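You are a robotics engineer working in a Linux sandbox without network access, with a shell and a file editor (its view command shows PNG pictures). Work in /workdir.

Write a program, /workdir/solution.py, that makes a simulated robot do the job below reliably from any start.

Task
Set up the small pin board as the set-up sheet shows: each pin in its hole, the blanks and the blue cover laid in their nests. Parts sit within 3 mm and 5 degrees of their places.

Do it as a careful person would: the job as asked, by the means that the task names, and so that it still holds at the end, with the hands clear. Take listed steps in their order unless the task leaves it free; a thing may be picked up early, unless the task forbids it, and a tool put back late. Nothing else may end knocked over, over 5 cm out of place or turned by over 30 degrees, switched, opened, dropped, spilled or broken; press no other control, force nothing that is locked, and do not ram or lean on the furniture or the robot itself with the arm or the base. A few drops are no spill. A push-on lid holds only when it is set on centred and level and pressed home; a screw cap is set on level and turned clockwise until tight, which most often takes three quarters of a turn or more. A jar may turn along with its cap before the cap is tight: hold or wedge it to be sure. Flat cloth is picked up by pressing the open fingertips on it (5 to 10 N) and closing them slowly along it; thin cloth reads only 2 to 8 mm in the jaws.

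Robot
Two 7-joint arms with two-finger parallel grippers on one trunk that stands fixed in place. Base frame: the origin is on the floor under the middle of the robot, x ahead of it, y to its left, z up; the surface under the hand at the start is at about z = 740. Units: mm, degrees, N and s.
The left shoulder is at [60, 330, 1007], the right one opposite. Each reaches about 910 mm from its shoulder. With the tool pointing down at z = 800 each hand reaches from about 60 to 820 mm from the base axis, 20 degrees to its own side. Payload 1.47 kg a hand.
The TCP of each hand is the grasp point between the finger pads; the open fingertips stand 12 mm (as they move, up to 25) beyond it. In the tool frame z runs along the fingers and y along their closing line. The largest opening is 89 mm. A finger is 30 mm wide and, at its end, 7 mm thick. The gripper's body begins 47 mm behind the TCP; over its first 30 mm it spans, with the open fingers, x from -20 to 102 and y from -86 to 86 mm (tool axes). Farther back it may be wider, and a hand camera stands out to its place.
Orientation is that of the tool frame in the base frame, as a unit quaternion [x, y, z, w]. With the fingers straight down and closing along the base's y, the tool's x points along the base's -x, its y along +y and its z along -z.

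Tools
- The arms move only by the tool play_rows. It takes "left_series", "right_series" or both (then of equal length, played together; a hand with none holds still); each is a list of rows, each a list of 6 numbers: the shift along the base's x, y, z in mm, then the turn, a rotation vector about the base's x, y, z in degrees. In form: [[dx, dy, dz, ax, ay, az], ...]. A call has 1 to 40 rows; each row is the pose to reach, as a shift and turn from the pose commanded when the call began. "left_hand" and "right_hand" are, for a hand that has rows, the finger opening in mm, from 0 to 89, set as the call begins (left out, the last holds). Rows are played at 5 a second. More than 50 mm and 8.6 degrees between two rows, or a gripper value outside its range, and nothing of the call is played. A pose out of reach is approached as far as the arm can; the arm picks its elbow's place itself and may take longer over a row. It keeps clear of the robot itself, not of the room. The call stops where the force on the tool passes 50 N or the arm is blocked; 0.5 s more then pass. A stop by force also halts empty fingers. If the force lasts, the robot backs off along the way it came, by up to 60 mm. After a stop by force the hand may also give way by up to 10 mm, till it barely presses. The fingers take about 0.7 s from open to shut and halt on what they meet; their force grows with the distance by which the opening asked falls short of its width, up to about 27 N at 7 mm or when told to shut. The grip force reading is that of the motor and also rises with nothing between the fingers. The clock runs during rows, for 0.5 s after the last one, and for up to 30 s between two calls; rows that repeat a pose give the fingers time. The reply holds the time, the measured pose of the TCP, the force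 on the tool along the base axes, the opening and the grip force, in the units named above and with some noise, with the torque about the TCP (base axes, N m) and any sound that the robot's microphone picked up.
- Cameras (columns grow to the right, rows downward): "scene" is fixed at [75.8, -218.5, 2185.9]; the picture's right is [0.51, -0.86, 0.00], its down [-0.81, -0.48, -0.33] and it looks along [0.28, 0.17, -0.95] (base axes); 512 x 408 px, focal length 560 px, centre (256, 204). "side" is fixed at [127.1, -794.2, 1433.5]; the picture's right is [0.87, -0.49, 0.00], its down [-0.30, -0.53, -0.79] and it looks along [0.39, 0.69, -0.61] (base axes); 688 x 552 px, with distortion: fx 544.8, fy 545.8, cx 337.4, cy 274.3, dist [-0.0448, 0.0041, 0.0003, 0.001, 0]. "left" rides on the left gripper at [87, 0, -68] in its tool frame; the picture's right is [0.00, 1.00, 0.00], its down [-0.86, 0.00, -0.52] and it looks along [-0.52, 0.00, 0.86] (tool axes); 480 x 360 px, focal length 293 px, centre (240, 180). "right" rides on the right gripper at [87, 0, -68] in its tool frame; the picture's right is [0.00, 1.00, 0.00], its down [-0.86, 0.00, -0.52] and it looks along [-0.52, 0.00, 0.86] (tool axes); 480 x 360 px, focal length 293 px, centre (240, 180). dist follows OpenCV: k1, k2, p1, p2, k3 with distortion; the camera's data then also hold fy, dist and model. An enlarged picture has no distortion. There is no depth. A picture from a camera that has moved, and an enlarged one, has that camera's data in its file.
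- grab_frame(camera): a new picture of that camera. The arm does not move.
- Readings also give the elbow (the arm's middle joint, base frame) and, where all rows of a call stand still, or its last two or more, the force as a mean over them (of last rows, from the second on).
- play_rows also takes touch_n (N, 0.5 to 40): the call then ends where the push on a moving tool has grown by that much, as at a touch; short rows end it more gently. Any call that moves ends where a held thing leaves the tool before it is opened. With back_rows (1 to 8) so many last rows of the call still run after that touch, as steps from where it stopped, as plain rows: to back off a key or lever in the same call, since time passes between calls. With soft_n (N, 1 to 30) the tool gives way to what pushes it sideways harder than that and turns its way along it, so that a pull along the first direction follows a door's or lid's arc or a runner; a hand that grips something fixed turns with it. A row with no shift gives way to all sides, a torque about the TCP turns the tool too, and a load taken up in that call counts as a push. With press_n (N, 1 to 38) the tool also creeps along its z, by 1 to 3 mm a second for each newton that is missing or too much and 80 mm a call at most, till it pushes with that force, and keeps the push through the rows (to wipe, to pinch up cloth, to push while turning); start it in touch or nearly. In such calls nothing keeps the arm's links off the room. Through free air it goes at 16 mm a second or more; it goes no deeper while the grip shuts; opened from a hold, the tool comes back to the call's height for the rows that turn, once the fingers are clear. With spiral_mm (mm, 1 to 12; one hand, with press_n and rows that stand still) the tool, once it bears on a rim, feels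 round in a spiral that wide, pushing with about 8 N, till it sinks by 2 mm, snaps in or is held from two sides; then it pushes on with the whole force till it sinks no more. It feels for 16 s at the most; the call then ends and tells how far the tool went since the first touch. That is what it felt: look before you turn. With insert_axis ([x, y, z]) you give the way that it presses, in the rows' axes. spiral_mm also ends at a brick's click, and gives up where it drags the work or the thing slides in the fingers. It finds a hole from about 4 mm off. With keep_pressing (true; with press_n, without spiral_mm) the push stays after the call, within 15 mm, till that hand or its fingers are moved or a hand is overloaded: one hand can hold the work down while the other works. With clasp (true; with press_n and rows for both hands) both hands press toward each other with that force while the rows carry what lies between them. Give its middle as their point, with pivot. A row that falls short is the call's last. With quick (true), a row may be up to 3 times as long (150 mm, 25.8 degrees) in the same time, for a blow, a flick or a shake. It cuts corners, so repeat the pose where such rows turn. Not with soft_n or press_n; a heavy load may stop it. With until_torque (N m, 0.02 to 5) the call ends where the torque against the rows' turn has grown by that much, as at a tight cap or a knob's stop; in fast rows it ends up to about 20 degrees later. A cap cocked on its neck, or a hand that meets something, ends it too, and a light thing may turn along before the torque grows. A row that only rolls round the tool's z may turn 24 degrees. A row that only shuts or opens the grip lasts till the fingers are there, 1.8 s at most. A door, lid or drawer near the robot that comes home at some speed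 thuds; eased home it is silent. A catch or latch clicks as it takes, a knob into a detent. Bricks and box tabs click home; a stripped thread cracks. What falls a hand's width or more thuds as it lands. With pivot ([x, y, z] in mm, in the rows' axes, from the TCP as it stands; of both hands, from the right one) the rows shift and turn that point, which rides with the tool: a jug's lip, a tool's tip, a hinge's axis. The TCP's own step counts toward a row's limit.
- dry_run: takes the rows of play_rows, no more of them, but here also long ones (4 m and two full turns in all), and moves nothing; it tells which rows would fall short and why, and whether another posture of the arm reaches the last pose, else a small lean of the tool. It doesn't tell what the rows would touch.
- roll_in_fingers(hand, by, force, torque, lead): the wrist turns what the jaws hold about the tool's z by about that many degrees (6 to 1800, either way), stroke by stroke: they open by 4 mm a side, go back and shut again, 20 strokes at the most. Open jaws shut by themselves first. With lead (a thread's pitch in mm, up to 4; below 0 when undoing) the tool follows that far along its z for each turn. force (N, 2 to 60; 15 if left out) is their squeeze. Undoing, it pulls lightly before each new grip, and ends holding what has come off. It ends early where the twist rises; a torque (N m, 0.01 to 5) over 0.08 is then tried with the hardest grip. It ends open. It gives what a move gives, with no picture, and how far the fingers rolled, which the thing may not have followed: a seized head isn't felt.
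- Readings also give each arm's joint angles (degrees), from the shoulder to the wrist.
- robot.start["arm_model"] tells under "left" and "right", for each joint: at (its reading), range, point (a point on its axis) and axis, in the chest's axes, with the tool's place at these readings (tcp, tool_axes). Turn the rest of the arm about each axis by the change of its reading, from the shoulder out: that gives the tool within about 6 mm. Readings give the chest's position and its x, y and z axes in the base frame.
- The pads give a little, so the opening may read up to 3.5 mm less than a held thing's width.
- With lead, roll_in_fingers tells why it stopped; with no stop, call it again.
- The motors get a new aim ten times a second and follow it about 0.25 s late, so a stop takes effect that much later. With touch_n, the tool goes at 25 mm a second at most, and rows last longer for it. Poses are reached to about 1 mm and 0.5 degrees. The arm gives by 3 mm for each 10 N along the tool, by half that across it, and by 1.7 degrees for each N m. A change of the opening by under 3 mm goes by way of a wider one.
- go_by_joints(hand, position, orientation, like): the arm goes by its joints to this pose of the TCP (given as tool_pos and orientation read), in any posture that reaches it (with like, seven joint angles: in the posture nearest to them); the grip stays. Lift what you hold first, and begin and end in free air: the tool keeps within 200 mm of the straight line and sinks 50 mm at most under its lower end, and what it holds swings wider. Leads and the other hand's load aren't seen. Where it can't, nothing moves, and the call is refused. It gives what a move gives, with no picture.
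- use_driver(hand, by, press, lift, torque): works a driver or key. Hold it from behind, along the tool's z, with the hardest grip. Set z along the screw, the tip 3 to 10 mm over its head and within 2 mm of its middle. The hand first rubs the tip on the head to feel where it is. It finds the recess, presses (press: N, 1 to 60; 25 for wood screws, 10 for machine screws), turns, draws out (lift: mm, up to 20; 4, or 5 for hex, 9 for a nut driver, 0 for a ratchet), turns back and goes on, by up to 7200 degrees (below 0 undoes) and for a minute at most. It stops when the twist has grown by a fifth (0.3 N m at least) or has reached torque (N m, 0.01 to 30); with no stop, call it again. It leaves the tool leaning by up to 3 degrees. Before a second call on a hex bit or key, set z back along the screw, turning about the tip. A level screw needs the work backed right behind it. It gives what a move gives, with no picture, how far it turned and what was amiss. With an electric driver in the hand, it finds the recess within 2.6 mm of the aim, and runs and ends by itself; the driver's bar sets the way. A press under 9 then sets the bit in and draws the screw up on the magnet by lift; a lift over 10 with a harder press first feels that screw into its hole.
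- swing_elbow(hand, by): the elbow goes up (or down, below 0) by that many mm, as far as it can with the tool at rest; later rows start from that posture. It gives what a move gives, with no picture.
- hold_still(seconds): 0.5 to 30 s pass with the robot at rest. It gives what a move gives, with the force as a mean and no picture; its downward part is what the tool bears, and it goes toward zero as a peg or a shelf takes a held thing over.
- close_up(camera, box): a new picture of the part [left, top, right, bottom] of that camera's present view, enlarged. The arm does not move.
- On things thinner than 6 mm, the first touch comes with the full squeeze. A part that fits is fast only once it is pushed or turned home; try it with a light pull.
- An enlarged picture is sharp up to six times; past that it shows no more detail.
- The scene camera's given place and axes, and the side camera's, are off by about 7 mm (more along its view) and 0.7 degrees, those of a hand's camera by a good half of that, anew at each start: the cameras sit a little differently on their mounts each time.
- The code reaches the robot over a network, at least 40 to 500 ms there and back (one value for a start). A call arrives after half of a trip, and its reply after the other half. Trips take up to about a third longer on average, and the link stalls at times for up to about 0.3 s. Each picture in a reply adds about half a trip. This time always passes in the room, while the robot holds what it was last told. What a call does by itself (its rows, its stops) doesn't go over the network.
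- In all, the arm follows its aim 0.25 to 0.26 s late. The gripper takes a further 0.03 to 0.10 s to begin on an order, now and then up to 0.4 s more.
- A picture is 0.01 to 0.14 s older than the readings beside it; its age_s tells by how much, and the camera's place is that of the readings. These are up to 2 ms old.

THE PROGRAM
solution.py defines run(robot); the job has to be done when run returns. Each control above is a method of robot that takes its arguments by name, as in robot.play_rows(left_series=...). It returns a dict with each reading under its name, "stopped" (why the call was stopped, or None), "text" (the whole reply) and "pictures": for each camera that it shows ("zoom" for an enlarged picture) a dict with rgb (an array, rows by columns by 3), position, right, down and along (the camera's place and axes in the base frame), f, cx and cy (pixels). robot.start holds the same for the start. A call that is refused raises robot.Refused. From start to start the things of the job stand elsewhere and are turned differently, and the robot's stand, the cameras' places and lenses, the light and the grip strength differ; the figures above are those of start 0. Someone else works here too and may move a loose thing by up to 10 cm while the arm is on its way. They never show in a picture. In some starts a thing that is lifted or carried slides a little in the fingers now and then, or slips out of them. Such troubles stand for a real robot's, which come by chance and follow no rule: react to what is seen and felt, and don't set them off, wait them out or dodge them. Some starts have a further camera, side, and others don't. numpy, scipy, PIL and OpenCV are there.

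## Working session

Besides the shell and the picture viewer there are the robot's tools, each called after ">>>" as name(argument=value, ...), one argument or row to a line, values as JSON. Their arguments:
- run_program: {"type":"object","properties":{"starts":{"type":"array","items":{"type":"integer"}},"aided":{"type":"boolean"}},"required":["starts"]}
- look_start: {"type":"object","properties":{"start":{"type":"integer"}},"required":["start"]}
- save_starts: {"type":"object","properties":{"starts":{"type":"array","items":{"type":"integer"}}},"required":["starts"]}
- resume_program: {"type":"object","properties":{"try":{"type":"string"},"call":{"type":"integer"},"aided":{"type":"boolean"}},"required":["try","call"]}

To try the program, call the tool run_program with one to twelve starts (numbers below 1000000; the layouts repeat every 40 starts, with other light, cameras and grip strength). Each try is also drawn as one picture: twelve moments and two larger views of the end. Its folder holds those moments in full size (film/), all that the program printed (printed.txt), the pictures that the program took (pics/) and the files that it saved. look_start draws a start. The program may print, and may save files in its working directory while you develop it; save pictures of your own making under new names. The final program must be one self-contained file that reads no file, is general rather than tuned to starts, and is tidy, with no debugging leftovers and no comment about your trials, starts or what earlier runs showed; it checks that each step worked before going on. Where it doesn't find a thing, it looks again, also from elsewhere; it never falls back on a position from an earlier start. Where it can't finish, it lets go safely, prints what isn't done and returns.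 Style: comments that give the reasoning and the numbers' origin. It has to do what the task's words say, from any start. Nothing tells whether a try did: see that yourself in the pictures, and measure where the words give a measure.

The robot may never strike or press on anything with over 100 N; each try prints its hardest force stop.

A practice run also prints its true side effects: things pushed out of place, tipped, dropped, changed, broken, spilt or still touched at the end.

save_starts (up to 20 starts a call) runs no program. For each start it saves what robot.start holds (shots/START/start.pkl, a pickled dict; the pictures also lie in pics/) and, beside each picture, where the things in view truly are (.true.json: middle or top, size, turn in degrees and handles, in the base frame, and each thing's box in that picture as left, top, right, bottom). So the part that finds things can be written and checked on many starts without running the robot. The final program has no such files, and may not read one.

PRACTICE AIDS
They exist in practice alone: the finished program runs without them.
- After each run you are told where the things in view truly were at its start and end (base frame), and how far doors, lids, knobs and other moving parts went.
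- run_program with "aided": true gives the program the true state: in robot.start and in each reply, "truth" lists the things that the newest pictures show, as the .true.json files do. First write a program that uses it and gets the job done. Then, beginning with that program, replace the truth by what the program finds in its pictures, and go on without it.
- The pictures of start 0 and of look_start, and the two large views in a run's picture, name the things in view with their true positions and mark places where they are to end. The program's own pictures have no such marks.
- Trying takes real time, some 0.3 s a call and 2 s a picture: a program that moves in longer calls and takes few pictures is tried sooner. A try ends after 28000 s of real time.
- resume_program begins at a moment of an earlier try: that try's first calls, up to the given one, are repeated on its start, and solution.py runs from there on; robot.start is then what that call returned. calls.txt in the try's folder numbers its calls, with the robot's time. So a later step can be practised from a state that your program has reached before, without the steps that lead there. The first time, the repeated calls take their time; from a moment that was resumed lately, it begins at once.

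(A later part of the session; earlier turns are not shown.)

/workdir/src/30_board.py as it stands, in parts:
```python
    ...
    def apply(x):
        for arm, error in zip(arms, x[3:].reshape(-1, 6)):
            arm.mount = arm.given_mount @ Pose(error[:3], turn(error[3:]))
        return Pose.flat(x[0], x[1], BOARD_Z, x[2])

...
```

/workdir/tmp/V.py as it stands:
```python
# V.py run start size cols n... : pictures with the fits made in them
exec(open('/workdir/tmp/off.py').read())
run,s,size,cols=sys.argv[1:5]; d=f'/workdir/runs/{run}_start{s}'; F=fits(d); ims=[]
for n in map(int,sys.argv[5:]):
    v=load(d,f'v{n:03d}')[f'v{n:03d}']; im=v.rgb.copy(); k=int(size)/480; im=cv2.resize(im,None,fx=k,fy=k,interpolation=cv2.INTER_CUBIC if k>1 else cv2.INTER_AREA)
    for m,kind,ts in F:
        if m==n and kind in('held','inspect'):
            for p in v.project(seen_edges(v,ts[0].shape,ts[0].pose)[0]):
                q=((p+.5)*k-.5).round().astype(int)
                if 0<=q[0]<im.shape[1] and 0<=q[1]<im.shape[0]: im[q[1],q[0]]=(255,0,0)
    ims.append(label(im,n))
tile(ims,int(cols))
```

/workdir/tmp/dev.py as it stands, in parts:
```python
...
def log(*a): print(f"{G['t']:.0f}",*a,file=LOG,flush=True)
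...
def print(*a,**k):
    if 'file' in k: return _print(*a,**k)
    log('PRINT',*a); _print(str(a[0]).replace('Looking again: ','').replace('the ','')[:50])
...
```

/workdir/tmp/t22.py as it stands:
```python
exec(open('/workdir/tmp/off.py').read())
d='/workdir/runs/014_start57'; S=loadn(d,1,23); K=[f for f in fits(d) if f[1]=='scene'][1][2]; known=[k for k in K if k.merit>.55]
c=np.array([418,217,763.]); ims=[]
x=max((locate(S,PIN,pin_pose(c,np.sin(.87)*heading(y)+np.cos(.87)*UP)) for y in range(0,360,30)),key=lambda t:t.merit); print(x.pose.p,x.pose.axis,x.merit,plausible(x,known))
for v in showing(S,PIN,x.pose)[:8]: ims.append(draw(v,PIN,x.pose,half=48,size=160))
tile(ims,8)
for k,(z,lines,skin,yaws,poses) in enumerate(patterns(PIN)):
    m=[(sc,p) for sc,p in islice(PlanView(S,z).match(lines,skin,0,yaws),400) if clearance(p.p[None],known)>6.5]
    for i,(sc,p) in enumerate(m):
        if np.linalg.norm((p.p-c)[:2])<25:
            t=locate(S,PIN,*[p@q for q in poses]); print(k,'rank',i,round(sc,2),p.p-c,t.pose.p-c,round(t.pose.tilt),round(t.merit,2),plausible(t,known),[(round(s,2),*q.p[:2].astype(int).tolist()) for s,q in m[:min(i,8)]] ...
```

>>> run_program(
  starts=[57,15,22,25,27,28,29,30,31,32,36,37],
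  aided=true,
)

```text
start 57: the program ran to its end; ended at 1057 s after 557 calls; force stops 0; side effects: none; picture: runs/014_start57/film.png
truly, at the start (base frame, mm): nest pin middle [616.0, 423.0, 771.0], turned 92.0 degrees; nest pin middle [689.0, 216.0, 771.0], turned -168.0 degrees; nest pin middle [337.0, 65.0, 771.0], turned 150.0 degrees; nest pin middle [350.0, 138.0, 771.0], turned 60.0 degrees; nest pin middle [443.0, 505.0, 771.0], turned -62.0 degrees; nest pin middle [418.0, 217.0, 763.0], turned 173.0 degrees; nest pin middle [359.0, 472.0, 771.0], turned 101.0 degrees; nest pin middle [353.0, 209.0, 771.0], turned -150.0 degrees; nest pin middle [604.0, 232.0, 771.0], turned 86.0 degrees; nest pin middle [602.0, 462.0, 771.0], turned -46.0 degrees; nest pin middle [510.0, 353.0, 771.0], turned 149.0 degrees; strip blank middle [377.0, -271.0, 761.0], turned -115.0 degrees; strip blank middle [522.0, -340.0, 761.0], turned -115.0 degrees; notched blank middle [449.0, -305.0, 761.0], turned -115.0 degrees; notched blank middle [594.0, -374.0, 761.0], turned -115.0 degrees; pierced blank middle [630.0, 320.0, 761.0], turned -90.0 degrees
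truly, at the end (base frame, mm): nest pin middle [621.0, 128.0, 778.0], turned 80.0 degrees; nest pin middle [493.0, 128.0, 778.0], turned 147.0 degrees; nest pin middle [589.0, -32.0, 778.0], turned 144.0 degrees; nest pin middle [621.0, -64.0, 778.0], turned 65.0 degrees; nest pin middle [621.0, 64.0, 778.0], turned -61.0 degrees; nest pin middle [418.0, 217.0, 763.0], turned 173.0 degrees; nest pin middle [461.0, 160.0, 778.0], turned 106.0 degrees; nest pin middle [621.0, -128.0, 778.0], turned -156.0 degrees; nest pin middle [461.0, -32.0, 778.0], turned 16.0 degrees; nest pin middle [589.0, 160.0, 778.0], turned -34.0 degrees; nest pin middle [493.0, 64.0, 778.0], turned 149.0 degrees; strip blank middle [377.0, -271.0, 761.0], turned -115.0 degrees; strip blank middle [522.0, -340.0, 761.0], turned -115.0 degrees; notched blank middle [449.0, -305.0, 761.0], turned -115.0 degrees; notched blank middle [594.0, -374.0, 761.0], turned -115.0 degrees; pierced blank middle [631.0, 320.0, 761.0], turned -89.0 degrees
pin slipped out of fingers
fingers missed pin
pin slipped out of fingers
pin is not where it was
pin is not where it was
no way found to place pin in J2
Not done: pin in J2, strip blank, second strip bla

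start 15: the program ran to its end; ended at 820 s after 463 calls; force stops 0; side effects: none; picture: runs/014_start15/film.png
truly, at the start (base frame, mm): nest pin middle [293.0, 91.0, 771.0], turned -54.0 degrees; nest pin middle [417.0, 331.0, 771.0], turned 23.0 degrees; nest pin middle [286.0, 358.0, 771.0], turned -30.0 degrees; nest pin middle [276.0, 141.0, 771.0], turned -153.0 degrees; nest pin middle [476.0, 406.0, 771.0], turned 34.0 degrees; nest pin middle [278.0, 47.0, 771.0], turned -114.0 degrees; nest pin middle [537.0, 167.0, 771.0], turned 73.0 degrees; nest pin middle [280.0, 197.0, 771.0], turned 121.0 degrees; nest pin middle [326.0, -83.0, 771.0], turned 166.0 degrees; nest pin middle [538.0, 116.0, 771.0], turned 42.0 degrees; nest pin middle [336.0, 53.0, 771.0], turned 109.0 degrees; strip blank middle [386.0, -495.0, 761.0], turned -74.0 degrees; strip blank middle [540.0, -450.0, 761.0], turned -74.0 degrees; notched blank middle [463.0, -473.0, 761.0], turned -74.0 degrees; notched blank middle [616.0, -428.0, 761.0], turned -74.0 degrees; pierced blank middle [619.0, 224.0, 761.0], turned -105.0 degrees
truly, at the end (base frame, mm): nest pin middle [411.0, -132.0, 778.0], turned -55.0 degrees; nest pin middle [571.0, 28.0, 778.0], turned 18.0 degrees; nest pin middle [571.0, -36.0, 778.0], turned 37.0 degrees; nest pin middle [411.0, -228.0, 778.0], turned -147.0 degrees; nest pin middle [539.0, 60.0, 778.0], turned 34.0 degrees; nest pin middle [571.0, -164.0, 778.0], turned -124.0 degrees; nest pin middle [411.0, 60.0, 778.0], turned 52.0 degrees; nest pin middle [443.0, -36.0, 778.0], turned 121.0 degrees; nest pin middle [539.0, -132.0, 778.0], turned 159.0 degrees; nest pin middle [443.0, 28.0, 778.0], turned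 18.0 degrees; nest pin middle [571.0, -228.0, 778.0], turned 116.0 degrees; strip blank middle [539.0, -9.0, 763.0], turned 90.0 degrees; strip blank middle [539.0, -9.0, 761.0], turned 90.0 degrees; notched blank middle [539.0, -193.0, 763.0], turned -90.0 degrees; notched blank middle [539.0, -192.0, 761.0], turned -90.0 degrees; pierced blank middle [411.0, -181.0, 761.0], turned 90.0 degrees
The board is set up.

start 22: the program ran to its end; ended at 727 s after 442 calls; force stops 0; side effects: none; picture: runs/014_start22/film.png
truly, at the start (base frame, mm): nest pin middle [313.0, 249.0, 771.0], turned 167.0 degrees; nest pin middle [349.0, -3.0, 771.0], turned 94.0 degrees; nest pin middle [531.0, 355.0, 771.0], turned 77.0 degrees; nest pin middle [367.0, -110.0, 771.0], turned -28.0 degrees; nest pin middle [410.0, 150.0, 771.0], turned 60.0 degrees; nest pin middle [350.0, 30.0, 771.0], turned -75.0 degrees; nest pin middle [629.0, 423.0, 771.0], turned -152.0 degrees; nest pin middle [598.0, 173.0, 771.0], turned 29.0 degrees; nest pin middle [349.0, 72.0, 771.0], turned 77.0 degrees; nest pin middle [413.0, 425.0, 771.0], turned -152.0 degrees; nest pin middle [382.0, -42.0, 771.0], turned -137.0 degrees; strip blank middle [377.0, -333.0, 761.0], turned -96.0 degrees; strip blank middle [536.0, -350.0, 761.0], turned -96.0 degrees; notched blank middle [457.0, -342.0, 761.0], turned -96.0 degrees; notched blank middle [616.0, -359.0, 761.0], turned -96.0 degrees; pierced blank middle [646.0, 289.0, 761.0], turned -91.0 degrees
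truly, at the end (base frame, mm): nest pin middle [493.0, 78.0, 778.0], turned 162.0 degrees; nest pin middle [621.0, -178.0, 778.0], turned 88.0 degrees; nest pin middle [621.0, 14.0, 778.0], turned 71.0 degrees; nest pin middle [589.0, -82.0, 778.0], turned -22.0 degrees; nest pin middle [493.0, 14.0, 778.0], turned 66.0 degrees; nest pin middle [461.0, -82.0, 778.0], turned -82.0 degrees; nest pin middle [589.0, 110.0, 778.0], turned -146.0 degrees; nest pin middle [461.0, 110.0, 778.0], turned 15.0 degrees; nest pin middle [461.0, -178.0, 778.0], turned 83.0 degrees; nest pin middle [621.0, 78.0, 778.0], turned -158.0 degrees; nest pin middle [621.0, -114.0, 778.0], turned -137.0 degrees; strip blank middle [589.0, 41.0, 763.0], turned -90.0 degrees; strip blank middle [589.0, 42.0, 761.0], turned -91.0 degrees; notched blank middle [589.0, -143.0, 763.0], turned -90.0 degrees; notched blank middle [589.0, -142.0, 761.0], turned -90.0 degrees; pierced blank middle [462.0, -130.0, 761.0], turned -90.0 degrees
The board is set up.

start 25: the program ran to its end; ended at 936 s after 549 calls; force stops 0; side effects: none; picture: runs/014_start25/film.png
truly, at the start (base frame, mm): nest pin middle [551.0, 175.0, 771.0], turned -111.0 degrees; nest pin middle [492.0, 312.0, 771.0], turned 80.0 degrees; nest pin middle [637.0, 268.0, 771.0], turned 137.0 degrees; nest pin middle [302.0, -194.0, 771.0], turned 87.0 degrees; nest pin middle [494.0, 399.0, 771.0], turned 126.0 degrees; nest pin middle [293.0, -47.0, 771.0], turned 47.0 degrees; nest pin middle [327.0, 429.0, 771.0], turned -23.0 degrees; nest pin middle [517.0, 464.0, 771.0], turned 109.0 degrees; nest pin middle [508.0, 229.0, 771.0], turned -9.0 degrees; nest pin middle [282.0,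 186.0, 771.0], turned 127.0 degrees; nest pin middle [475.0, -50.0, 778.0], turned 179.0 degrees; strip blank middle [367.0, -416.0, 761.0], turned -82.0 degrees; strip blank middle [525.0, -392.0, 761.0], turned -82.0 degrees; notched blank middle [446.0, -404.0, 761.0], turned -82.0 degrees; notched blank middle [604.0, -381.0, 761.0], turned -82.0 degrees; pierced blank middle [580.0, 270.0, 761.0], turned -90.0 degrees
truly, at the end (base frame, mm): nest pin middle [411.0, -210.0, 778.0], turned -150.0 degrees; nest pin middle [443.0, 46.0, 778.0], turned 45.0 degrees; nest pin middle [571.0, -18.0, 778.0], turned 130.0 degrees; nest pin middle [539.0, -114.0, 778.0], turned 93.0 degrees; nest pin middle [571.0, 46.0, 778.0], turned 131.0 degrees; nest pin middle [571.0, -146.0, 778.0], turned 40.0 degrees; nest pin middle [411.0, 78.0, 778.0], turned -36.0 degrees; nest pin middle [539.0, 78.0, 778.0], turned 103.0 degrees; nest pin middle [443.0, -18.0, 778.0], turned -14.0 degrees; nest pin middle [411.0, -114.0, 778.0], turned 121.0 degrees; nest pin middle [571.0, -210.0, 778.0], turned 180.0 degrees; strip blank middle [538.0, 10.0, 763.0], turned -90.0 degrees; strip blank middle [539.0, 10.0, 761.0], turned 90.0 degrees; notched blank middle [539.0, -174.0, 763.0], turned -90.0 degrees; notched blank middle [538.0, -174.0, 761.0], turned -90.0 degrees; pierced blank middle [412.0, -161.0, 761.0], turned -89.0 degrees
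board is not to be seen
board is not to be seen
The board is set up.

start 27: the program ran to its end; ended at 993 s after 593 calls; force stops 0; side effects: none; picture: runs/014_start27/film.png
truly, at the start (base frame, mm): nest pin middle [476.0, 437.0, 771.0], turned 1.0 degrees; nest pin middle [744.0, 223.0, 771.0], turned 125.0 degrees; nest pin middle [588.0, 110.0, 771.0], turned -174.0 degrees; nest pin middle [763.0, 10.0, 771.0], turned 94.0 degrees; nest pin middle [361.0, 253.0, 771.0], turned 64.0 degrees; nest pin middle [715.0, 319.0, 771.0], turned 69.0 degrees; nest pin middle [411.0, 17.0, 771.0], turned -150.0 degrees; nest pin middle [753.0, 88.0, 771.0], turned -155.0 degrees; nest pin middle [599.0, 381.0, 771.0], turned -164.0 degrees; nest pin middle [418.0, 88.0, 771.0], turned 168.0 degrees; nest pin middle [455.0, 388.0, 771.0], turned -170.0 degrees; strip blank middle [480.0, -449.0, 761.0], turned -84.0 degrees; strip blank middle [639.0, -431.0, 761.0], turned -84.0 degrees; notched blank middle [560.0, -440.0, 761.0], turned -84.0 degrees; notched blank middle [719.0, -423.0, 761.0], turned -84.0 degrees; pierced blank middle [680.0, 220.0, 761.0], turned -90.0 degrees
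truly, at the end (base frame, mm): nest pin middle [671.0, -36.0, 778.0], turned -64.0 degrees; nest pin middle [511.0, -228.0, 778.0], turned -78.0 degrees; nest pin middle [511.0, -132.0, 778.0], turned -168.0 degrees; nest pin middle [543.0, -36.0, 778.0], turned 95.0 degrees; nest pin middle [671.0, -228.0, 778.0], turned 71.0 degrees; nest pin middle [639.0, 60.0, 778.0], turned 62.0 degrees; nest pin middle [639.0, -132.0, 778.0], turned -155.0 degrees; nest pin middle [543.0, 28.0, 778.0], turned -161.0 degrees; nest pin middle [671.0, 28.0, 778.0], turned 113.0 degrees; nest pin middle [671.0, -164.0, 778.0], turned 160.0 degrees; nest pin middle [511.0, 60.0, 778.0], turned 174.0 degrees; strip blank middle [639.0, -8.0, 763.0], turned -90.0 degrees; strip blank middle [638.0, -9.0, 761.0], turned 90.0 degrees; notched blank middle [639.0, -192.0, 763.0], turned -90.0 degrees; notched blank middle [639.0, -193.0, 761.0], turned -90.0 degrees; pierced blank middle [512.0, -180.0, 761.0], turned -90.0 degrees
pin slipped out of fingers
pin slipped out of fingers
The board is set up.

start 28: the program ran to its end; ended at 794 s after 511 calls; force stops 0; side effects: none; picture: runs/014_start28/film.png
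truly, at the start (base frame, mm): nest pin middle [253.0, 296.0, 771.0], turned -113.0 degrees; nest pin middle [327.0, 306.0, 771.0], turned 163.0 degrees; nest pin middle [451.0, 83.0, 771.0], turned -165.0 degrees; nest pin middle [273.0, 47.0, 771.0], turned 15.0 degrees; nest pin middle [457.0, 164.0, 771.0], turned 57.0 degrees; nest pin middle [593.0, 158.0, 771.0], turned -118.0 degrees; nest pin middle [266.0, -64.0, 771.0], turned 119.0 degrees; nest pin middle [282.0, -128.0, 771.0], turned 150.0 degrees; nest pin middle [406.0, 132.0, 771.0], turned 70.0 degrees; nest pin middle [580.0, 70.0, 771.0], turned -63.0 degrees; nest pin middle [591.0, 2.0, 771.0], turned -30.0 degrees; strip blank middle [252.0, -463.0, 761.0], turned -99.0 degrees; strip blank middle [410.0, -487.0, 761.0], turned -99.0 degrees; notched blank middle [331.0, -475.0, 761.0], turned -99.0 degrees; notched blank middle [489.0, -499.0, 761.0], turned -99.0 degrees; pierced blank middle [530.0, 170.0, 761.0], turned -90.0 degrees
truly, at the end (base frame, mm): nest pin middle [361.0, 10.0, 778.0], turned -113.0 degrees; nest pin middle [521.0, -22.0, 778.0], turned 161.0 degrees; nest pin middle [361.0, -182.0, 778.0], turned -170.0 degrees; nest pin middle [521.0, -278.0, 778.0], turned 24.0 degrees; nest pin middle [393.0, -22.0, 778.0], turned 33.0 degrees; nest pin middle [489.0, 10.0, 778.0], turned -108.0 degrees; nest pin middle [521.0, -214.0, 778.0], turned 124.0 degrees; nest pin middle [489.0, -182.0, 778.0], turned 145.0 degrees; nest pin middle [361.0, -278.0, 778.0], turned 71.0 degrees; nest pin middle [521.0, -86.0, 778.0], turned -62.0 degrees; nest pin middle [393.0, -86.0, 778.0], turned -36.0 degrees; strip blank middle [489.0, -58.0, 763.0], turned -90.0 degrees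; strip blank middle [489.0, -58.0, 761.0], turned -90.0 degrees; notched blank middle [489.0, -243.0, 763.0], turned -91.0 degrees; notched blank middle [488.0, -242.0, 761.0], turned -91.0 degrees; pierced blank middle [361.0, -231.0, 761.0], turned -90.0 degrees
The board is set up.

start 29: the program ran to its end; ended at 1277 s after 686 calls; force stops 0; side effects: none; picture: runs/014_start29/film.png
truly, at the start (base frame, mm): nest pin middle [476.0, 451.0, 771.0], turned 146.0 degrees; nest pin middle [311.0, 121.0, 771.0], turned -171.0 degrees; nest pin middle [489.0, 241.0, 771.0], turned -121.0 degrees; nest pin middle [418.0, 516.0, 771.0], turned -143.0 degrees; nest pin middle [480.0, 491.0, 771.0], turned -13.0 degrees; nest pin middle [349.0, 469.0, 771.0], turned 90.0 degrees; nest pin middle [637.0, 104.0, 771.0], turned 141.0 degrees; nest pin middle [595.0, 225.0, 771.0], turned 3.0 degrees; nest pin middle [284.0, 410.0, 771.0], turned -111.0 degrees; nest pin middle [277.0, 356.0, 771.0], turned -178.0 degrees; nest pin middle [297.0, 167.0, 771.0], turned -62.0 degrees; strip blank middle [346.0, -255.0, 761.0], turned -99.0 degrees; strip blank middle [504.0, -282.0, 761.0], turned -99.0 degrees; notched blank middle [425.0, -268.0, 761.0], turned -99.0 degrees; notched blank middle [583.0, -295.0, 761.0], turned -99.0 degrees; pierced blank middle [575.0, 318.0, 761.0], turned -96.0 degrees
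truly, at the end (base frame, mm): nest pin middle [571.0, 64.0, 778.0], turned 131.0 degrees; nest pin middle [539.0, -32.0, 778.0], turned -177.0 degrees; nest pin middle [571.0, -128.0, 778.0], turned 176.0 degrees; nest pin middle [539.0, 160.0, 778.0], turned -143.0 degrees; nest pin middle [571.0, 128.0, 778.0], turned -34.0 degrees; nest pin middle [411.0, 160.0, 778.0], turned 84.0 degrees; nest pin middle [411.0, -128.0, 778.0], turned 112.0 degrees; nest pin middle [443.0, 64.0, 778.0], turned -18.0 degrees; nest pin middle [443.0, 128.0, 778.0], turned -117.0 degrees; nest pin middle [411.0, -32.0, 778.0], turned 176.0 degrees; nest pin middle [571.0, -64.0, 778.0], turned -67.0 degrees; strip blank middle [539.0, 92.0, 763.0], turned -90.0 degrees; strip blank middle [539.0, 92.0, 761.0], turned -90.0 degrees; notched blank middle [539.0, -93.0, 763.0], turned -90.0 degrees; notched blank middle [538.0, -93.0, 761.0], turned -91.0 degrees; pierced blank middle [484.0, -78.0, 761.0], turned -90.0 degrees
pin is not where it was
pin slipped out of fingers
pierced blank slipped out of fingers
fingers missed pierced blank
fingers missed pierced blank
fingers missed pierced blank
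Not done: pierced blank, blue cover

start 30: the program ran to its end; ended at 961 s after 581 calls; force stops 0; side effects: none; picture: runs/014_start30/film.png
truly, at the start (base frame, mm): nest pin middle [342.0, 265.0, 771.0], turned -144.0 degrees; nest pin middle [422.0, 247.0, 748.0], turned -2.0 degrees; nest pin middle [541.0, 43.0, 771.0], turned -159.0 degrees; nest pin middle [558.0, 244.0, 771.0], turned -36.0 degrees; nest pin middle [680.0, 15.0, 771.0], turned 29.0 degrees; nest pin middle [328.0, 184.0, 771.0], turned 28.0 degrees; nest pin middle [322.0, 72.0, 771.0], turned -30.0 degrees; nest pin middle [310.0, 134.0, 771.0], turned 167.0 degrees; nest pin middle [621.0, 67.0, 771.0], turned 176.0 degrees; nest pin middle [348.0, -37.0, 771.0], turned 14.0 degrees; nest pin middle [337.0, -239.0, 771.0], turned 131.0 degrees; strip blank middle [421.0, -487.0, 761.0], turned -114.0 degrees; strip blank middle [567.0, -552.0, 761.0], turned -114.0 degrees; notched blank middle [494.0, -520.0, 761.0], turned -114.0 degrees; notched blank middle [640.0, -584.0, 761.0], turned -114.0 degrees; pierced blank middle [622.0, 170.0, 761.0], turned -97.0 degrees
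truly, at the end (base frame, mm): nest pin middle [493.0, -72.0, 778.0], turned -168.0 degrees; nest pin middle [589.0, -40.0, 778.0], turned -102.0 degrees; nest pin middle [493.0, -136.0, 778.0], turned -158.0 degrees; nest pin middle [621.0, -72.0, 778.0], turned -30.0 degrees; nest pin middle [621.0, -136.0, 778.0], turned 24.0 degrees; nest pin middle [461.0, -328.0, 778.0], turned 21.0 degrees; nest pin middle [621.0, -328.0, 778.0], turned -31.0 degrees; nest pin middle [461.0, -232.0, 778.0], turned 167.0 degrees; nest pin middle [461.0, -40.0, 778.0], turned 166.0 degrees; nest pin middle [621.0, -264.0, 778.0], turned 20.0 degrees; nest pin middle [589.0, -232.0, 778.0], turned 124.0 degrees; strip blank middle [588.0, -109.0, 761.0], turned -90.0 degrees; strip blank middle [588.0, -108.0, 763.0], turned -90.0 degrees; notched blank middle [589.0, -293.0, 761.0], turned -90.0 degrees; notched blank middle [589.0, -292.0, 763.0], turned -90.0 degrees; pierced blank middle [461.0, -281.0, 761.0], turned -90.0 degrees
pin does not sit right in fingers
The board is set up.

start 31: the program ran to its end; ended at 896 s after 517 calls; force stops 0; side effects: none; picture: runs/014_start31/film.png
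truly, at the start (base frame, mm): nest pin middle [551.0, 458.0, 771.0], turned 1.0 degrees; nest pin middle [517.0, 152.0, 771.0], turned 48.0 degrees; nest pin middle [588.0, 441.0, 771.0], turned -151.0 degrees; nest pin middle [322.0, 410.0, 771.0], turned 31.0 degrees; nest pin middle [566.0, 221.0, 771.0], turned -70.0 degrees; nest pin middle [493.0, 439.0, 771.0], turned 130.0 degrees; nest pin middle [385.0, 80.0, 771.0], turned -147.0 degrees; nest pin middle [315.0, -150.0, 771.0], turned -1.0 degrees; nest pin middle [532.0, 318.0, 771.0], turned -36.0 degrees; nest pin middle [337.0, 90.0, 771.0], turned 106.0 degrees; nest pin middle [398.0, 463.0, 771.0], turned 109.0 degrees; strip blank middle [389.0, -383.0, 761.0], turned -85.0 degrees; strip blank middle [548.0, -368.0, 761.0], turned -85.0 degrees; notched blank middle [468.0, -375.0, 761.0], turned -85.0 degrees; notched blank middle [628.0, -361.0, 761.0], turned -85.0 degrees; pierced blank middle [675.0, 289.0, 761.0], turned -75.0 degrees
truly, at the end (base frame, mm): nest pin middle [621.0, 78.0, 778.0], turned -4.0 degrees; nest pin middle [461.0, -82.0, 778.0], turned 47.0 degrees; nest pin middle [589.0, 110.0, 778.0], turned -157.0 degrees; nest pin middle [493.0, 14.0, 778.0], turned 31.0 degrees; nest pin middle [461.0, -178.0, 778.0], turned -70.0 degrees; nest pin middle [621.0, 14.0, 778.0], turned 124.0 degrees; nest pin middle [621.0, -178.0, 778.0], turned -147.0 degrees; nest pin middle [589.0, -82.0, 778.0], turned 4.0 degrees; nest pin middle [493.0, 78.0, 778.0], turned -76.0 degrees; nest pin middle [621.0, -114.0, 778.0], turned 106.0 degrees; nest pin middle [461.0, 110.0, 778.0], turned 101.0 degrees; strip blank middle [588.0, 41.0, 763.0], turned -90.0 degrees; strip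 blank middle [589.0, 42.0, 761.0], turned 90.0 degrees; notched blank middle [589.0, -143.0, 763.0], turned -90.0 degrees; notched blank middle [589.0, -142.0, 761.0], turned -90.0 degrees; pierced blank middle [461.0, -131.0, 761.0], turned -90.0 degrees
The board is set up.

start 32: the program ran to its end; ended at 1337 s after 778 calls; force stops 0; side effects: none; picture: runs/014_start32/film.png
truly, at the start (base frame, mm): nest pin middle [343.0, 393.0, 771.0], turned -78.0 degrees; nest pin middle [236.0, 102.0, 771.0], turned -7.0 degrees; nest pin middle [270.0, 36.0, 771.0], turned 172.0 degrees; nest pin middle [229.0, -29.0, 771.0], turned 9.0 degrees; nest pin middle [245.0, 363.0, 771.0], turned -64.0 degrees; nest pin middle [430.0, 437.0, 771.0], turned 3.0 degrees; nest pin middle [238.0, -82.0, 771.0], turned 177.0 degrees; nest pin middle [321.0, 350.0, 771.0], turned -117.0 degrees; nest pin middle [587.0, 0.0, 771.0], turned -110.0 degrees; nest pin middle [594.0, 93.0, 771.0], turned -141.0 degrees; nest pin middle [428.0, 159.0, 771.0], turned -43.0 degrees; strip blank middle [268.0, -415.0, 761.0], turned -97.0 degrees; strip blank middle [426.0, -435.0, 761.0], turned -97.0 degrees; notched blank middle [347.0, -425.0, 761.0], turned -97.0 degrees; notched blank middle [506.0, -444.0, 761.0], turned -97.0 degrees; pierced blank middle [573.0, 206.0, 761.0], turned -100.0 degrees
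truly, at the end (base frame, mm): nest pin middle [521.0, 28.0, 778.0], turned -98.0 degrees; nest pin middle [361.0, -132.0, 778.0], turned -14.0 degrees; nest pin middle [521.0, -228.0, 778.0], turned 127.0 degrees; nest pin middle [521.0, -164.0, 778.0], turned -12.0 degrees; nest pin middle [361.0, 60.0, 778.0], turned -35.0 degrees; nest pin middle [489.0, 60.0, 778.0], turned 9.0 degrees; nest pin middle [489.0, -132.0, 778.0], turned 156.0 degrees; nest pin middle [521.0, -36.0, 778.0], turned -141.0 degrees; nest pin middle [394.0, -36.0, 778.0], turned -101.0 degrees; nest pin middle [393.0, 28.0, 778.0], turned -133.0 degrees; nest pin middle [361.0, -228.0, 778.0], turned -43.0 degrees; strip blank middle [489.0, -9.0, 763.0], turned 90.0 degrees; strip blank middle [489.0, -8.0, 761.0], turned 90.0 degrees; notched blank middle [489.0, -193.0, 763.0], turned -90.0 degrees; notched blank middle [489.0, -193.0, 761.0], turned -90.0 degrees; pierced blank middle [362.0, -181.0, 761.0], turned -90.0 degrees
pin slipped out of fingers
pin slipped out of fingers
pin is not where it was
pin is not where it was
strip blank slipped out of fingers
The board is set up.

start 36: the program ran to its end; ended at 1495 s after 729 calls; force stops 0; side effects: none; picture: runs/014_start36/film.png
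truly, at the start (base frame, mm): nest pin middle [658.0, 28.0, 771.0], turned -14.0 degrees; nest pin middle [417.0, -1.0, 748.0], turned 73.0 degrees; nest pin middle [398.0, -98.0, 771.0], turned 10.0 degrees; nest pin middle [576.0, 238.0, 771.0], turned -149.0 degrees; nest pin middle [438.0, 315.0, 771.0], turned -162.0 degrees; nest pin middle [501.0, 331.0, 771.0], turned -96.0 degrees; nest pin middle [521.0, 242.0, 771.0], turned -66.0 degrees; nest pin middle [482.0, 246.0, 748.0], turned -2.0 degrees; nest pin middle [479.0, -40.0, 778.0], turned -130.0 degrees; nest pin middle [370.0, 181.0, 771.0], turned 14.0 degrees; nest pin middle [585.0, 32.0, 771.0], turned -152.0 degrees; strip blank middle [471.0, -550.0, 761.0], turned -71.0 degrees; strip blank middle [622.0, -499.0, 761.0], turned -71.0 degrees; notched blank middle [547.0, -525.0, 761.0], turned -71.0 degrees; notched blank middle [698.0, -473.0, 761.0], turned -71.0 degrees; pierced blank middle [697.0, 165.0, 761.0], turned -92.0 degrees
truly, at the end (base frame, mm): nest pin middle [511.0, -328.0, 778.0], turned -21.0 degrees; nest pin middle [639.0, -40.0, 778.0], turned 86.0 degrees; nest pin middle [639.0, -232.0, 778.0], turned 10.0 degrees; nest pin middle [511.0, -40.0, 778.0], turned -161.0 degrees; nest pin middle [543.0, -72.0, 778.0], turned 166.0 degrees; nest pin middle [671.0, -136.0, 778.0], turned -164.0 degrees; nest pin middle [543.0, -136.0, 778.0], turned -65.0 degrees; nest pin middle [671.0, -72.0, 778.0], turned -99.0 degrees; nest pin middle [671.0, -264.0, 778.0], turned -130.0 degrees; nest pin middle [671.0, -328.0, 778.0], turned 12.0 degrees; nest pin middle [511.0, -232.0, 778.0], turned -152.0 degrees; strip blank middle [638.0, -108.0, 763.0], turned 89.0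 degrees; strip blank middle [639.0, -108.0, 761.0], turned 90.0 degrees; notched blank middle [638.0, -293.0, 763.0], turned -89.0 degrees; notched blank middle [639.0, -293.0, 761.0], turned -90.0 degrees; pierced blank middle [512.0, -281.0, 761.0], turned -90.0 degrees
pin slipped out of fingers
pin in J7 did not go home
pierced blank slipped out of fingers
The board is set up.

start 37: the program ran to its end; ended at 768 s after 483 calls; force stops 0; side effects: none; picture: runs/014_start37/film.png
truly, at the start (base frame, mm): nest pin middle [350.0, 354.0, 771.0], turned 67.0 degrees; nest pin middle [246.0, -30.0, 771.0], turned 114.0 degrees; nest pin middle [304.0, 327.0, 771.0], turned -174.0 degrees; nest pin middle [265.0, -84.0, 771.0], turned -159.0 degrees; nest pin middle [509.0, 334.0, 771.0], turned 53.0 degrees; nest pin middle [272.0, 37.0, 771.0], turned -15.0 degrees; nest pin middle [428.0, 185.0, 766.0], turned -87.0 degrees; nest pin middle [217.0, 54.0, 771.0], turned -68.0 degrees; nest pin middle [438.0, 71.0, 771.0], turned 174.0 degrees; nest pin middle [425.0, 338.0, 771.0], turned -158.0 degrees; nest pin middle [451.0, 232.0, 771.0], turned 6.0 degrees; strip blank middle [291.0, -472.0, 761.0], turned -104.0 degrees; strip blank middle [447.0, -510.0, 761.0], turned -104.0 degrees; notched blank middle [369.0, -491.0, 761.0], turned -104.0 degrees; notched blank middle [524.0, -529.0, 761.0], turned -104.0 degrees; pierced blank middle [532.0, 220.0, 761.0], turned -84.0 degrees
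truly, at the end (base frame, mm): nest pin middle [361.0, 10.0, 778.0], turned 31.0 degrees; nest pin middle [521.0, -214.0, 778.0], turned 119.0 degrees; nest pin middle [393.0, -22.0, 778.0], turned 170.0 degrees; nest pin middle [489.0, -182.0, 778.0], turned -165.0 degrees; nest pin middle [521.0, -22.0, 778.0], turned 37.0 degrees; nest pin middle [361.0, -182.0, 778.0], turned -9.0 degrees; nest pin middle [489.0, 10.0, 778.0], turned 5.0 degrees; nest pin middle [521.0, -278.0, 778.0], turned -67.0 degrees; nest pin middle [361.0, -278.0, 778.0], turned 179.0 degrees; nest pin middle [521.0, -86.0, 778.0], turned -157.0 degrees; nest pin middle [393.0, -86.0, 778.0], turned 12.0 degrees; strip blank middle [488.0, -59.0, 763.0], turned -90.0 degrees; strip blank middle [489.0, -58.0, 761.0], turned -90.0 degrees; notched blank middle [488.0, -243.0, 761.0], turned -90.0 degrees; notched blank middle [489.0, -242.0, 763.0], turned -90.0 degrees; pierced blank middle [361.0, -231.0, 761.0], turned -89.0 degrees
The board is set up.
```

```bash
cd /workdir; cat > tmp/S.sh <<'EOF'
#!/bin/bash
# S.sh run start : setbacks and what the surveys changed
grep -v -e '   \. ' -e 'FAIL in' /workdir/runs/$1_start$2/log.txt | grep -e STOCK -e '^[0-9]*   [+-] ' -e PRINT -e SHOVE -e DRY | awk '/STOCK/{n++} n>1 || /m 0\.[45]/ || /STOCK|PRINT|SHOVE|DRY/' | sed -E 's/ +/ /g; s/Looking again: //; s/ real [0-9]+//' | cut -c1-${3:-120}
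EOF
chmod +x tmp/S.sh; tmp/S.sh 014 57; sed -i 's/013_start17/014_start57/' tmp/t22.py; python3 tmp/t22.py | cut -c1-260; echo; tmp/S.sh 014 29; grep -m1 -B12 "FAIL in transfer the fingers missed the pierced" runs/014_start29/log.txt | sed -E 's/ J \[[^]]*\] el [0-9]+//; s/ +/ /g' | cut -c1-150
```

```text
96 STOCK v 1 23 17 4
96 + pin [612.6 314.4 768. ] tilt 90 yaw 89 m 0.45 err [ 8.6 82.4 -3. ] tilt 90/0
466 PRINT the pin slipped out of the fingers
510 STOCK v 52 67 17 9
510 + pin [594.9 260.3 748. ] tilt 90 yaw 161 m 0.54 err [-0.1 0.3 0. ] tilt 90/90
544 SHOVE pin [594.9 260.3 748. ] tilt 90 yaw 161 m 0.54 left [ -4.5 -13.3 0. ] [-2.3 -6.6 0. ]
562 SHOVE pin [593.5 254.6 748. ] tilt 90 yaw 161 m 0.75 left [ -6.5 -18.9 0. ] [-3.3 -9.5 0. ]
678 PRINT the fingers missed the pin
724 STOCK v 76 91 17 9
724 + pin [532.4 -0.3 768. ] tilt 90 yaw 75 m 0.54 err [-0.6 -0.3 0. ] tilt 90/90
724 + pin [613.2 313.9 768. ] tilt 90 yaw 89 m 0.45 err [ 24.2 153.9 -10. ] tilt 90/0
724 - pin [612.6 314.4 768. ] tilt 90 yaw 89 m 0.45
760 PRINT the pin slipped out of the fingers
804 STOCK v 93 108 17 9
804 + pin [544.3 36.6 768. ] tilt 90 yaw 85 m 0.58 err [0.3 0.6 0. ] tilt 90/90
870 SHOVE pin [613.2 313.9 768. ] tilt 90 yaw 89 m 0.45 left [-50. 0.8 0. ] [-25. 0.4 0. ]
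906 PRINT the pin is not where it was
951 STOCK v 113 128 17 9
951 + pin [645.2 327.9 768. ] tilt 90 yaw -89 m 0.43 err [ 56.2 167.9 -10. ] tilt 90/0
985 SHOVE pin [645.2 327.9 768. ] tilt 90 yaw -89 m 0.43 left [50. 0.5 0. ] [25. 0.2 0. ]
989 PRINT the pin is not where it was
1032 STOCK v 130 145 16 9
1032 PRINT no way found to place the pin in J2
1057 PRINT Not done: pin in J2, strip blank, second strip blank, notched blank, second notched blank, pierced blank, blu
[417.66 217.13 763.4 ] [-0.01  0.76  0.64] 0.6915873242743025 True
1 rank 136 0.19 [ 1.5 16.  41. ] [-0.58 17.42 14.5 ] 0 0.29 True [(0.45, 625, 350), (0.39, 637, 153), (0.33, 761, 354), (0.33, 776, 303), (0.33, 737, 227), (0.33, 785, 347), (0.31, 761, 227), (0.3, 610, 359)]
2 rank 34 0.24 [ 1.5 17.5 55. ] [-0.14 16.8  28.5 ] 0 0.29 True [(0.43, 623, 344), (0.36, 754, 354), (0.33, 758, 381), (0.32, 755, 95), (0.32, 773, 339), (0.3, 727, 200), (0.29, 710, -77), (0.28, 632, 144)]
4 rank 18 0.35 [ 3.  -0.5 10. ] [ 0.39 -0.9   1.2 ] 53 0.64 True [(0.46, 646, 318), (0.44, 611, 318), (0.42, 676, -329), (0.41, 682, -52), (0.41, 676, -361), (0.41, 674, -382), (0.41, 674, -389), (0.41, 679, -205)]

110 STOCK v 1 23 17 4
110 DRY left hand would fall short: row 14, 15, 16, 17, 18, 19, 20, 21, 22, 23, 24, 25, 26, 27, 28, 29 (row 14: joint 2,
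110 DRY left hand would fall short: row 14, 15, 16, 17, 18, 19, 20, 21, 22, 23, 24, 25, 26, 27, 28, 29 (row 14: joint 2,
110 DRY left hand would fall short: row 14, 15, 16, 17, 18, 19, 20, 21, 22, 23 (row 14: joint 7 at its end (1 is at the 
110 DRY left hand would fall short: row 14, 15, 16, 17, 18, 19, 20, 21, 22, 23, 24, 25, 26, 27, 28, 29 (row 14: joint 2,
110 DRY left hand would fall short: row 14, 15, 16, 17, 18, 19, 20, 21, 22, 23, 24 (row 14: joint 7 at its end (1 is at 
110 DRY left hand would fall short: row 14, 15, 16, 17, 18, 19, 20, 21, 22 (row 14: joint 2, 7 at its end (1 is at the s
380 PRINT the pin is not where it was
435 STOCK v 41 56 17 9
435 + pin [ 551.3 -148. 768. ] tilt 90 yaw -40 m 0.53 err [0.3 0. 0. ] tilt 90/90
474 PRINT the pin slipped out of the fingers
527 STOCK v 58 73 17 9
527 + pin [ 545.5 -147.5 766.7] tilt 87 yaw -40 m 0.57 err [ 0.5 0.5 -1.3] tilt 87/90
1025 PRINT the pierced blank slipped out of the fingers
1080 STOCK v 110 125 17 9
1080 + pierced blank [475.6 -79. 762. ] tilt 0 yaw 89 m 0.85 err [ 0.6 -0. 1. ] tilt 0/0
1104 PRINT the fingers missed the pierced blank
1160 STOCK v 127 142 17 9
1160 + pierced blank [471. -79. 762.] tilt 0 yaw 90 m 0.75 err [-0. 0. 1.] tilt 0/0
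1185 PRINT the fingers missed the pierced blank
1242 STOCK v 144 159 17 9
1242 + pierced blank [474. -79.6 762. ] tilt 0 yaw 90 m 0.68 err [ 0. -0.6 1. ] tilt 0/0
1264 PRINT the fingers missed the pierced blank
1277 PRINT Not done: pierced blank, blue cover
1080 . r 7 {'right_hand': 0.0} [ 359.3 -520.4 1023.9] op 0.2 F [ 1. -0.4 0.3] 
1080 STOCK v 110 125 17 9 real 1482
1080 + pierced blank [475.6 -79. 762. ] tilt 0 yaw 89 m 0.85 err [ 0.6 -0. 1. ] tilt 0/0
1080 MOVE pierced blank [475.6 -79. 762. ] tilt 0 yaw 89 m 0.85 -> pierced blank right cost 7.8 op 54 tilts 0 0 camz 0.0
1091 . r 17 {'right_hand': 80.0} [473.9 -77.7 843.5] op 80.3 F [0.4 0.7 0.2] 
1091 inspect v 126 pierced blank [475.2 -78.9 762. ] tilt 0 yaw 89 m 0.93 moved [-0.4 0.1 0. ] err [0.2 0.1 1. ] tilt 0/0
1093 . r 2 {'right_hand': 54.0} [475.3 -79.3 844.9] op 54.5 F [-0.3 -0.2 -0.1] 
1094 . r 2 {'touch_n': 6} [475.6 -79.3 829.8] op 54.5 F [ 0.7 -0.1 -0.1] 
1096 . r 3 {'touch_n': 6} [475.4 -79.4 808.7] op 54.5 F [-0.6 -0.5 0.2] 
1098 . r 3 {'touch_n': 6} [475.1 -78.7 787.2] op 54.5 F [-0.4 0.5 1. ] 
1102 . r 13 {'press_n': 2} [476. -78.3 782.2] op 54.9 F [-0.3 -0.3 3.3] 
1104 . r 3 {'right_hand': 0.0} [476.8 -77.3 786.2] op 0.1 F [-0.5 0.5 9.3] 
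1104 FAIL in transfer the fingers missed the pierced blank
```

```bash
cd /workdir && grep -A1 "13 {'press_n': 2}" runs/01[0-4]_start*/log.txt | sed -E 's/runs\///; s/\/log.txt//; s/ J \[[^]]*\] el [0-9]+//; s/ +/ /g' | grep -v '^--' | cut -c1-150; grep -n "press_n" runs/014_start29/calls.txt | tail -2 | cut -c1-300; ls runs/014_start29 | grep -v pkl; python3 tmp/V.py 014 29 400 3 126 143 160
```

```text
011_start51:316 . r 13 {'press_n': 2} [533.7 41.8 779.8] op 66.2 F [ 0.1 -0.2 1.6] 
011_start51-318 . r 3 {'right_hand': 0.0} [534.3 42.3 783.5] op 47.7 F [-2.2 -1.3 8.7] 
011_start51:346 . r 13 {'press_n': 2} [536.2 42.4 779.4] op 65.8 F [-0.9 -0.4 2.7] 
011_start51-348 . r 3 {'right_hand': 0.0} [536.3 43.3 783.3] op 47.6 F [-1.4 -0.3 7.1] 
011_start51:377 . r 13 {'press_n': 2} [534.1 41. 779.8] op 66.0 F [-0.1 -0.5 2.5] 
011_start51-379 . r 3 {'right_hand': 0.0} [536.4 41.8 783.7] op 47.4 F [0.6 0. 6.5] 
011_start59:318 . r 13 {'press_n': 2} [584. 41. 779.8] op 66.5 F [ 0.1 -0.4 2.8] 
011_start59-320 . r 3 {'right_hand': 0.0} [583.9 42.1 783.2] op 47.4 F [-0.5 -1.2 8.4] 
014_start29:1102 . r 13 {'press_n': 2} [476. -78.3 782.2] op 54.9 F [-0.3 -0.3 3.3] 
014_start29-1104 . r 3 {'right_hand': 0.0} [476.8 -77.3 786.2] op 0.1 F [-0.5 0.5 9.3] 
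014_start29:1183 . l 13 {'press_n': 2} [471.2 -79.2 781.3] op 58.9 F [ 0.4 -1.9 2.3] 
014_start29-1185 . l 3 {'left_hand': 0.0} [471.6 -80.7 786.2] op 0.1 F [-1.4 -0.2 10.6] 
014_start29:1262 . r 13 {'press_n': 2} [474.4 -78.7 781.6] op 58.8 F [0.8 0.9 1.2] 
014_start29-1264 . r 3 {'right_hand': 0.0} [474.9 -77.4 786. ] op 0.1 F [-2.3 -0.5 9.9] 
calls.txt
film
film.png
fits.pk
log.txt
pics
printed.txt
solution.py
```

View /workdir/tmp/a.png

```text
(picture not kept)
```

```bash
cd /workdir; awk '{t=$0} /10(89|9[0-9])\.|110[0-4]\./' runs/014_start29/calls.txt | cut -c1-150; head -3 runs/014_start29/calls.txt | cut -c1-150; for r in "013 16" "014 32" "014 36" "014 30" "014 27"; do echo "== $r"; tmp/S.sh $r 110 | grep -v -e STOCK -e DRY; done
```

```text
582 1091.2 s play_rows
583 1091.6 s close_up
584 1093.1 s play_rows
585 1094.5 s play_rows
586 1096.3 s play_rows
587 1098.0 s play_rows
588 1101.5 s play_rows
589 1103.7 s play_rows
1 1.3 s play_rows
2 2.6 s play_rows
3 4.0 s play_rows
== 013 16
494 PRINT the pin slipped out of the fingers
538 + pin [ 410.8 -178.3 777.5] tilt 0 yaw -0 m 0.63 err [-0.2 -0.3 -0.5] tilt 0/0
575 PRINT the strip blank slipped out of the fingers
618 + strip blank [ 472. -381.9 758.9] tilt 9 yaw 84 m 0.68 err [-1. 0.1 4.9] tilt 9/20
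668 SHOVE strip blank [ 472. -381.9 758.9] tilt 9 yaw 84 m 0.68 right [31.8 -3.2 0. ] [31.8 -3.2 0. ]
904 PRINT The board is set up.
== 014 32
192 PRINT the pin slipped out of the fingers
236 + pin [438.8 232.5 748. ] tilt 90 yaw 171 m 0.70 err [0.8 0.5 0. ] tilt 90/90
397 PRINT the pin slipped out of the fingers
442 + pin [238.4 -69.4 748. ] tilt 90 yaw -176 m 0.65 err [-0.6 -0.4 0. ] tilt 90/90
537 PRINT the pin is not where it was
581 + pin [ 467.5 -224.3 768. ] tilt 90 yaw 179 m 0.60 err [ 0.5 -0.3 0. ] tilt 90/90
680 PRINT the pin is not where it was
726 + pin [345. 43.8 768. ] tilt 90 yaw -137 m 0.52 err [ 0. -0.2 0. ] tilt 90/90
1021 PRINT the strip blank slipped out of the fingers
1066 + strip blank [ 267.4 -417.2 762. ] tilt 0 yaw 83 m 0.92 err [ 0.4 -0.2 1. ] tilt 0/0
1336 PRINT The board is set up.
== 014 36
166 PRINT the pin slipped out of the fingers
224 + pin [483.2 246.2 748. ] tilt 90 yaw 86 m 0.72 err [0.2 0.2 0. ] tilt 90/90
683 PRINT the pin in J7 did not go home
742 + pin [359. 190.3 748. ] tilt 90 yaw -1 m 0.75 err [0. 0.3 0. ] tilt 90/90
1299 PRINT the pierced blank slipped out of the fingers
1357 + pierced blank [697.8 162.1 762. ] tilt 0 yaw 89 m 0.88 err [-0.2 0.1 1. ] tilt 0/0
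1495 PRINT The board is set up.
== 014 30
180 PRINT the pin does not sit right in the fingers
229 + pin [416.3 237.9 748. ] tilt 90 yaw 91 m 0.68 err [-0.7 0.9 0. ] tilt 90/90
961 PRINT The board is set up.
== 014 27
96 + pin [762.9 9.5 771.5] tilt 0 yaw 0 m 0.51 err [-0.1 -0.5 0.5] tilt 0/0
174 PRINT the pin slipped out of the fingers
217 + pin [599.8 381.3 771.5] tilt 0 yaw 0 m 0.70 err [-0.2 0.3 0.5] tilt 0/0
270 PRINT the pin slipped out of the fingers
313 + pin [726.5 154.5 748. ] tilt 90 yaw -118 m 0.71 err [0.5 0.5 0. ] tilt 90/90
604 SHOVE pin [726.5 154.5 748. ] tilt 90 yaw -118 m 0.71 left [ 23. -12.2 0. ] [11.5 -6.1 0. ]
993 PRINT The board is set up.
```

```bash
cd /workdir && cat > solution.py <<'EOF'
import numpy as np
from scipy.spatial.transform import Rotation as Ro
np.set_printoptions(suppress=True,precision=2)
def run(robot):
    S={'r':robot.start}
    def play(rows,op=None,**k):
        if op is not None: k['right_hand']=op
        S['r']=robot.play_rows(right_series=[list(map(float,r)) for r in rows],**k); return S['r']
    def blank():
        r=robot.grab_frame(camera='right'); return np.array([t for t in r['truth'] if 'pierced' in t['name']][0]['centre'],float)
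    def goto(p,op=None,roll=0):
        for _ in range(2):
            R=Ro.from_quat(S['r']['right_orientation']).as_matrix(); z=R[:,2]; want=Ro.from_rotvec([0,roll,0],degrees=True).apply([0,0,-1])
            d=np.r_[np.subtract(p,S['r']['right_tool_pos']),np.degrees(np.cross(z,want))]; play([d/2,d,d],op)
    def st():
        r=S['r']; R=Ro.from_quat(r['right_orientation']).as_matrix()
        return f"z {r['right_tool_pos'][2]} roll {np.degrees(R[2,1]):.1f} pitch {np.degrees(R[2,0]):.1f} op {r['right_opening']} Fz {r['right_wrist_force'][2]} T {r['right_ft_torque']}"
    Z=[[0]*6]
    for name,op,f,mode in [('a',54,2,'plain'),('b',66,2,'plain'),('c',58,7,'press'),('d',58,7,'steps'),('e',58,15,'press'),('f',58,2,'press'),('g',58,2,'steps')]:
        goto(np.r_[S['r']['right_tool_pos'][:2],795],70); b=blank(); goto([b[0],b[1],788],op)
        play(Z*13,press_n=f,insert_axis=[0,0,-1]); a=st()
        if mode=='plain': play(Z*3,0)
        if mode=='press': play(Z*5,0,press_n=f)
        if mode=='steps':
            for o in (52,46,40): play(Z*3,o,press_n=f)
        print(name,b,a,'->',st())
        play([[0,0,2,0,0,0]]*3,66)
EOF
```

```text
(no output)
```

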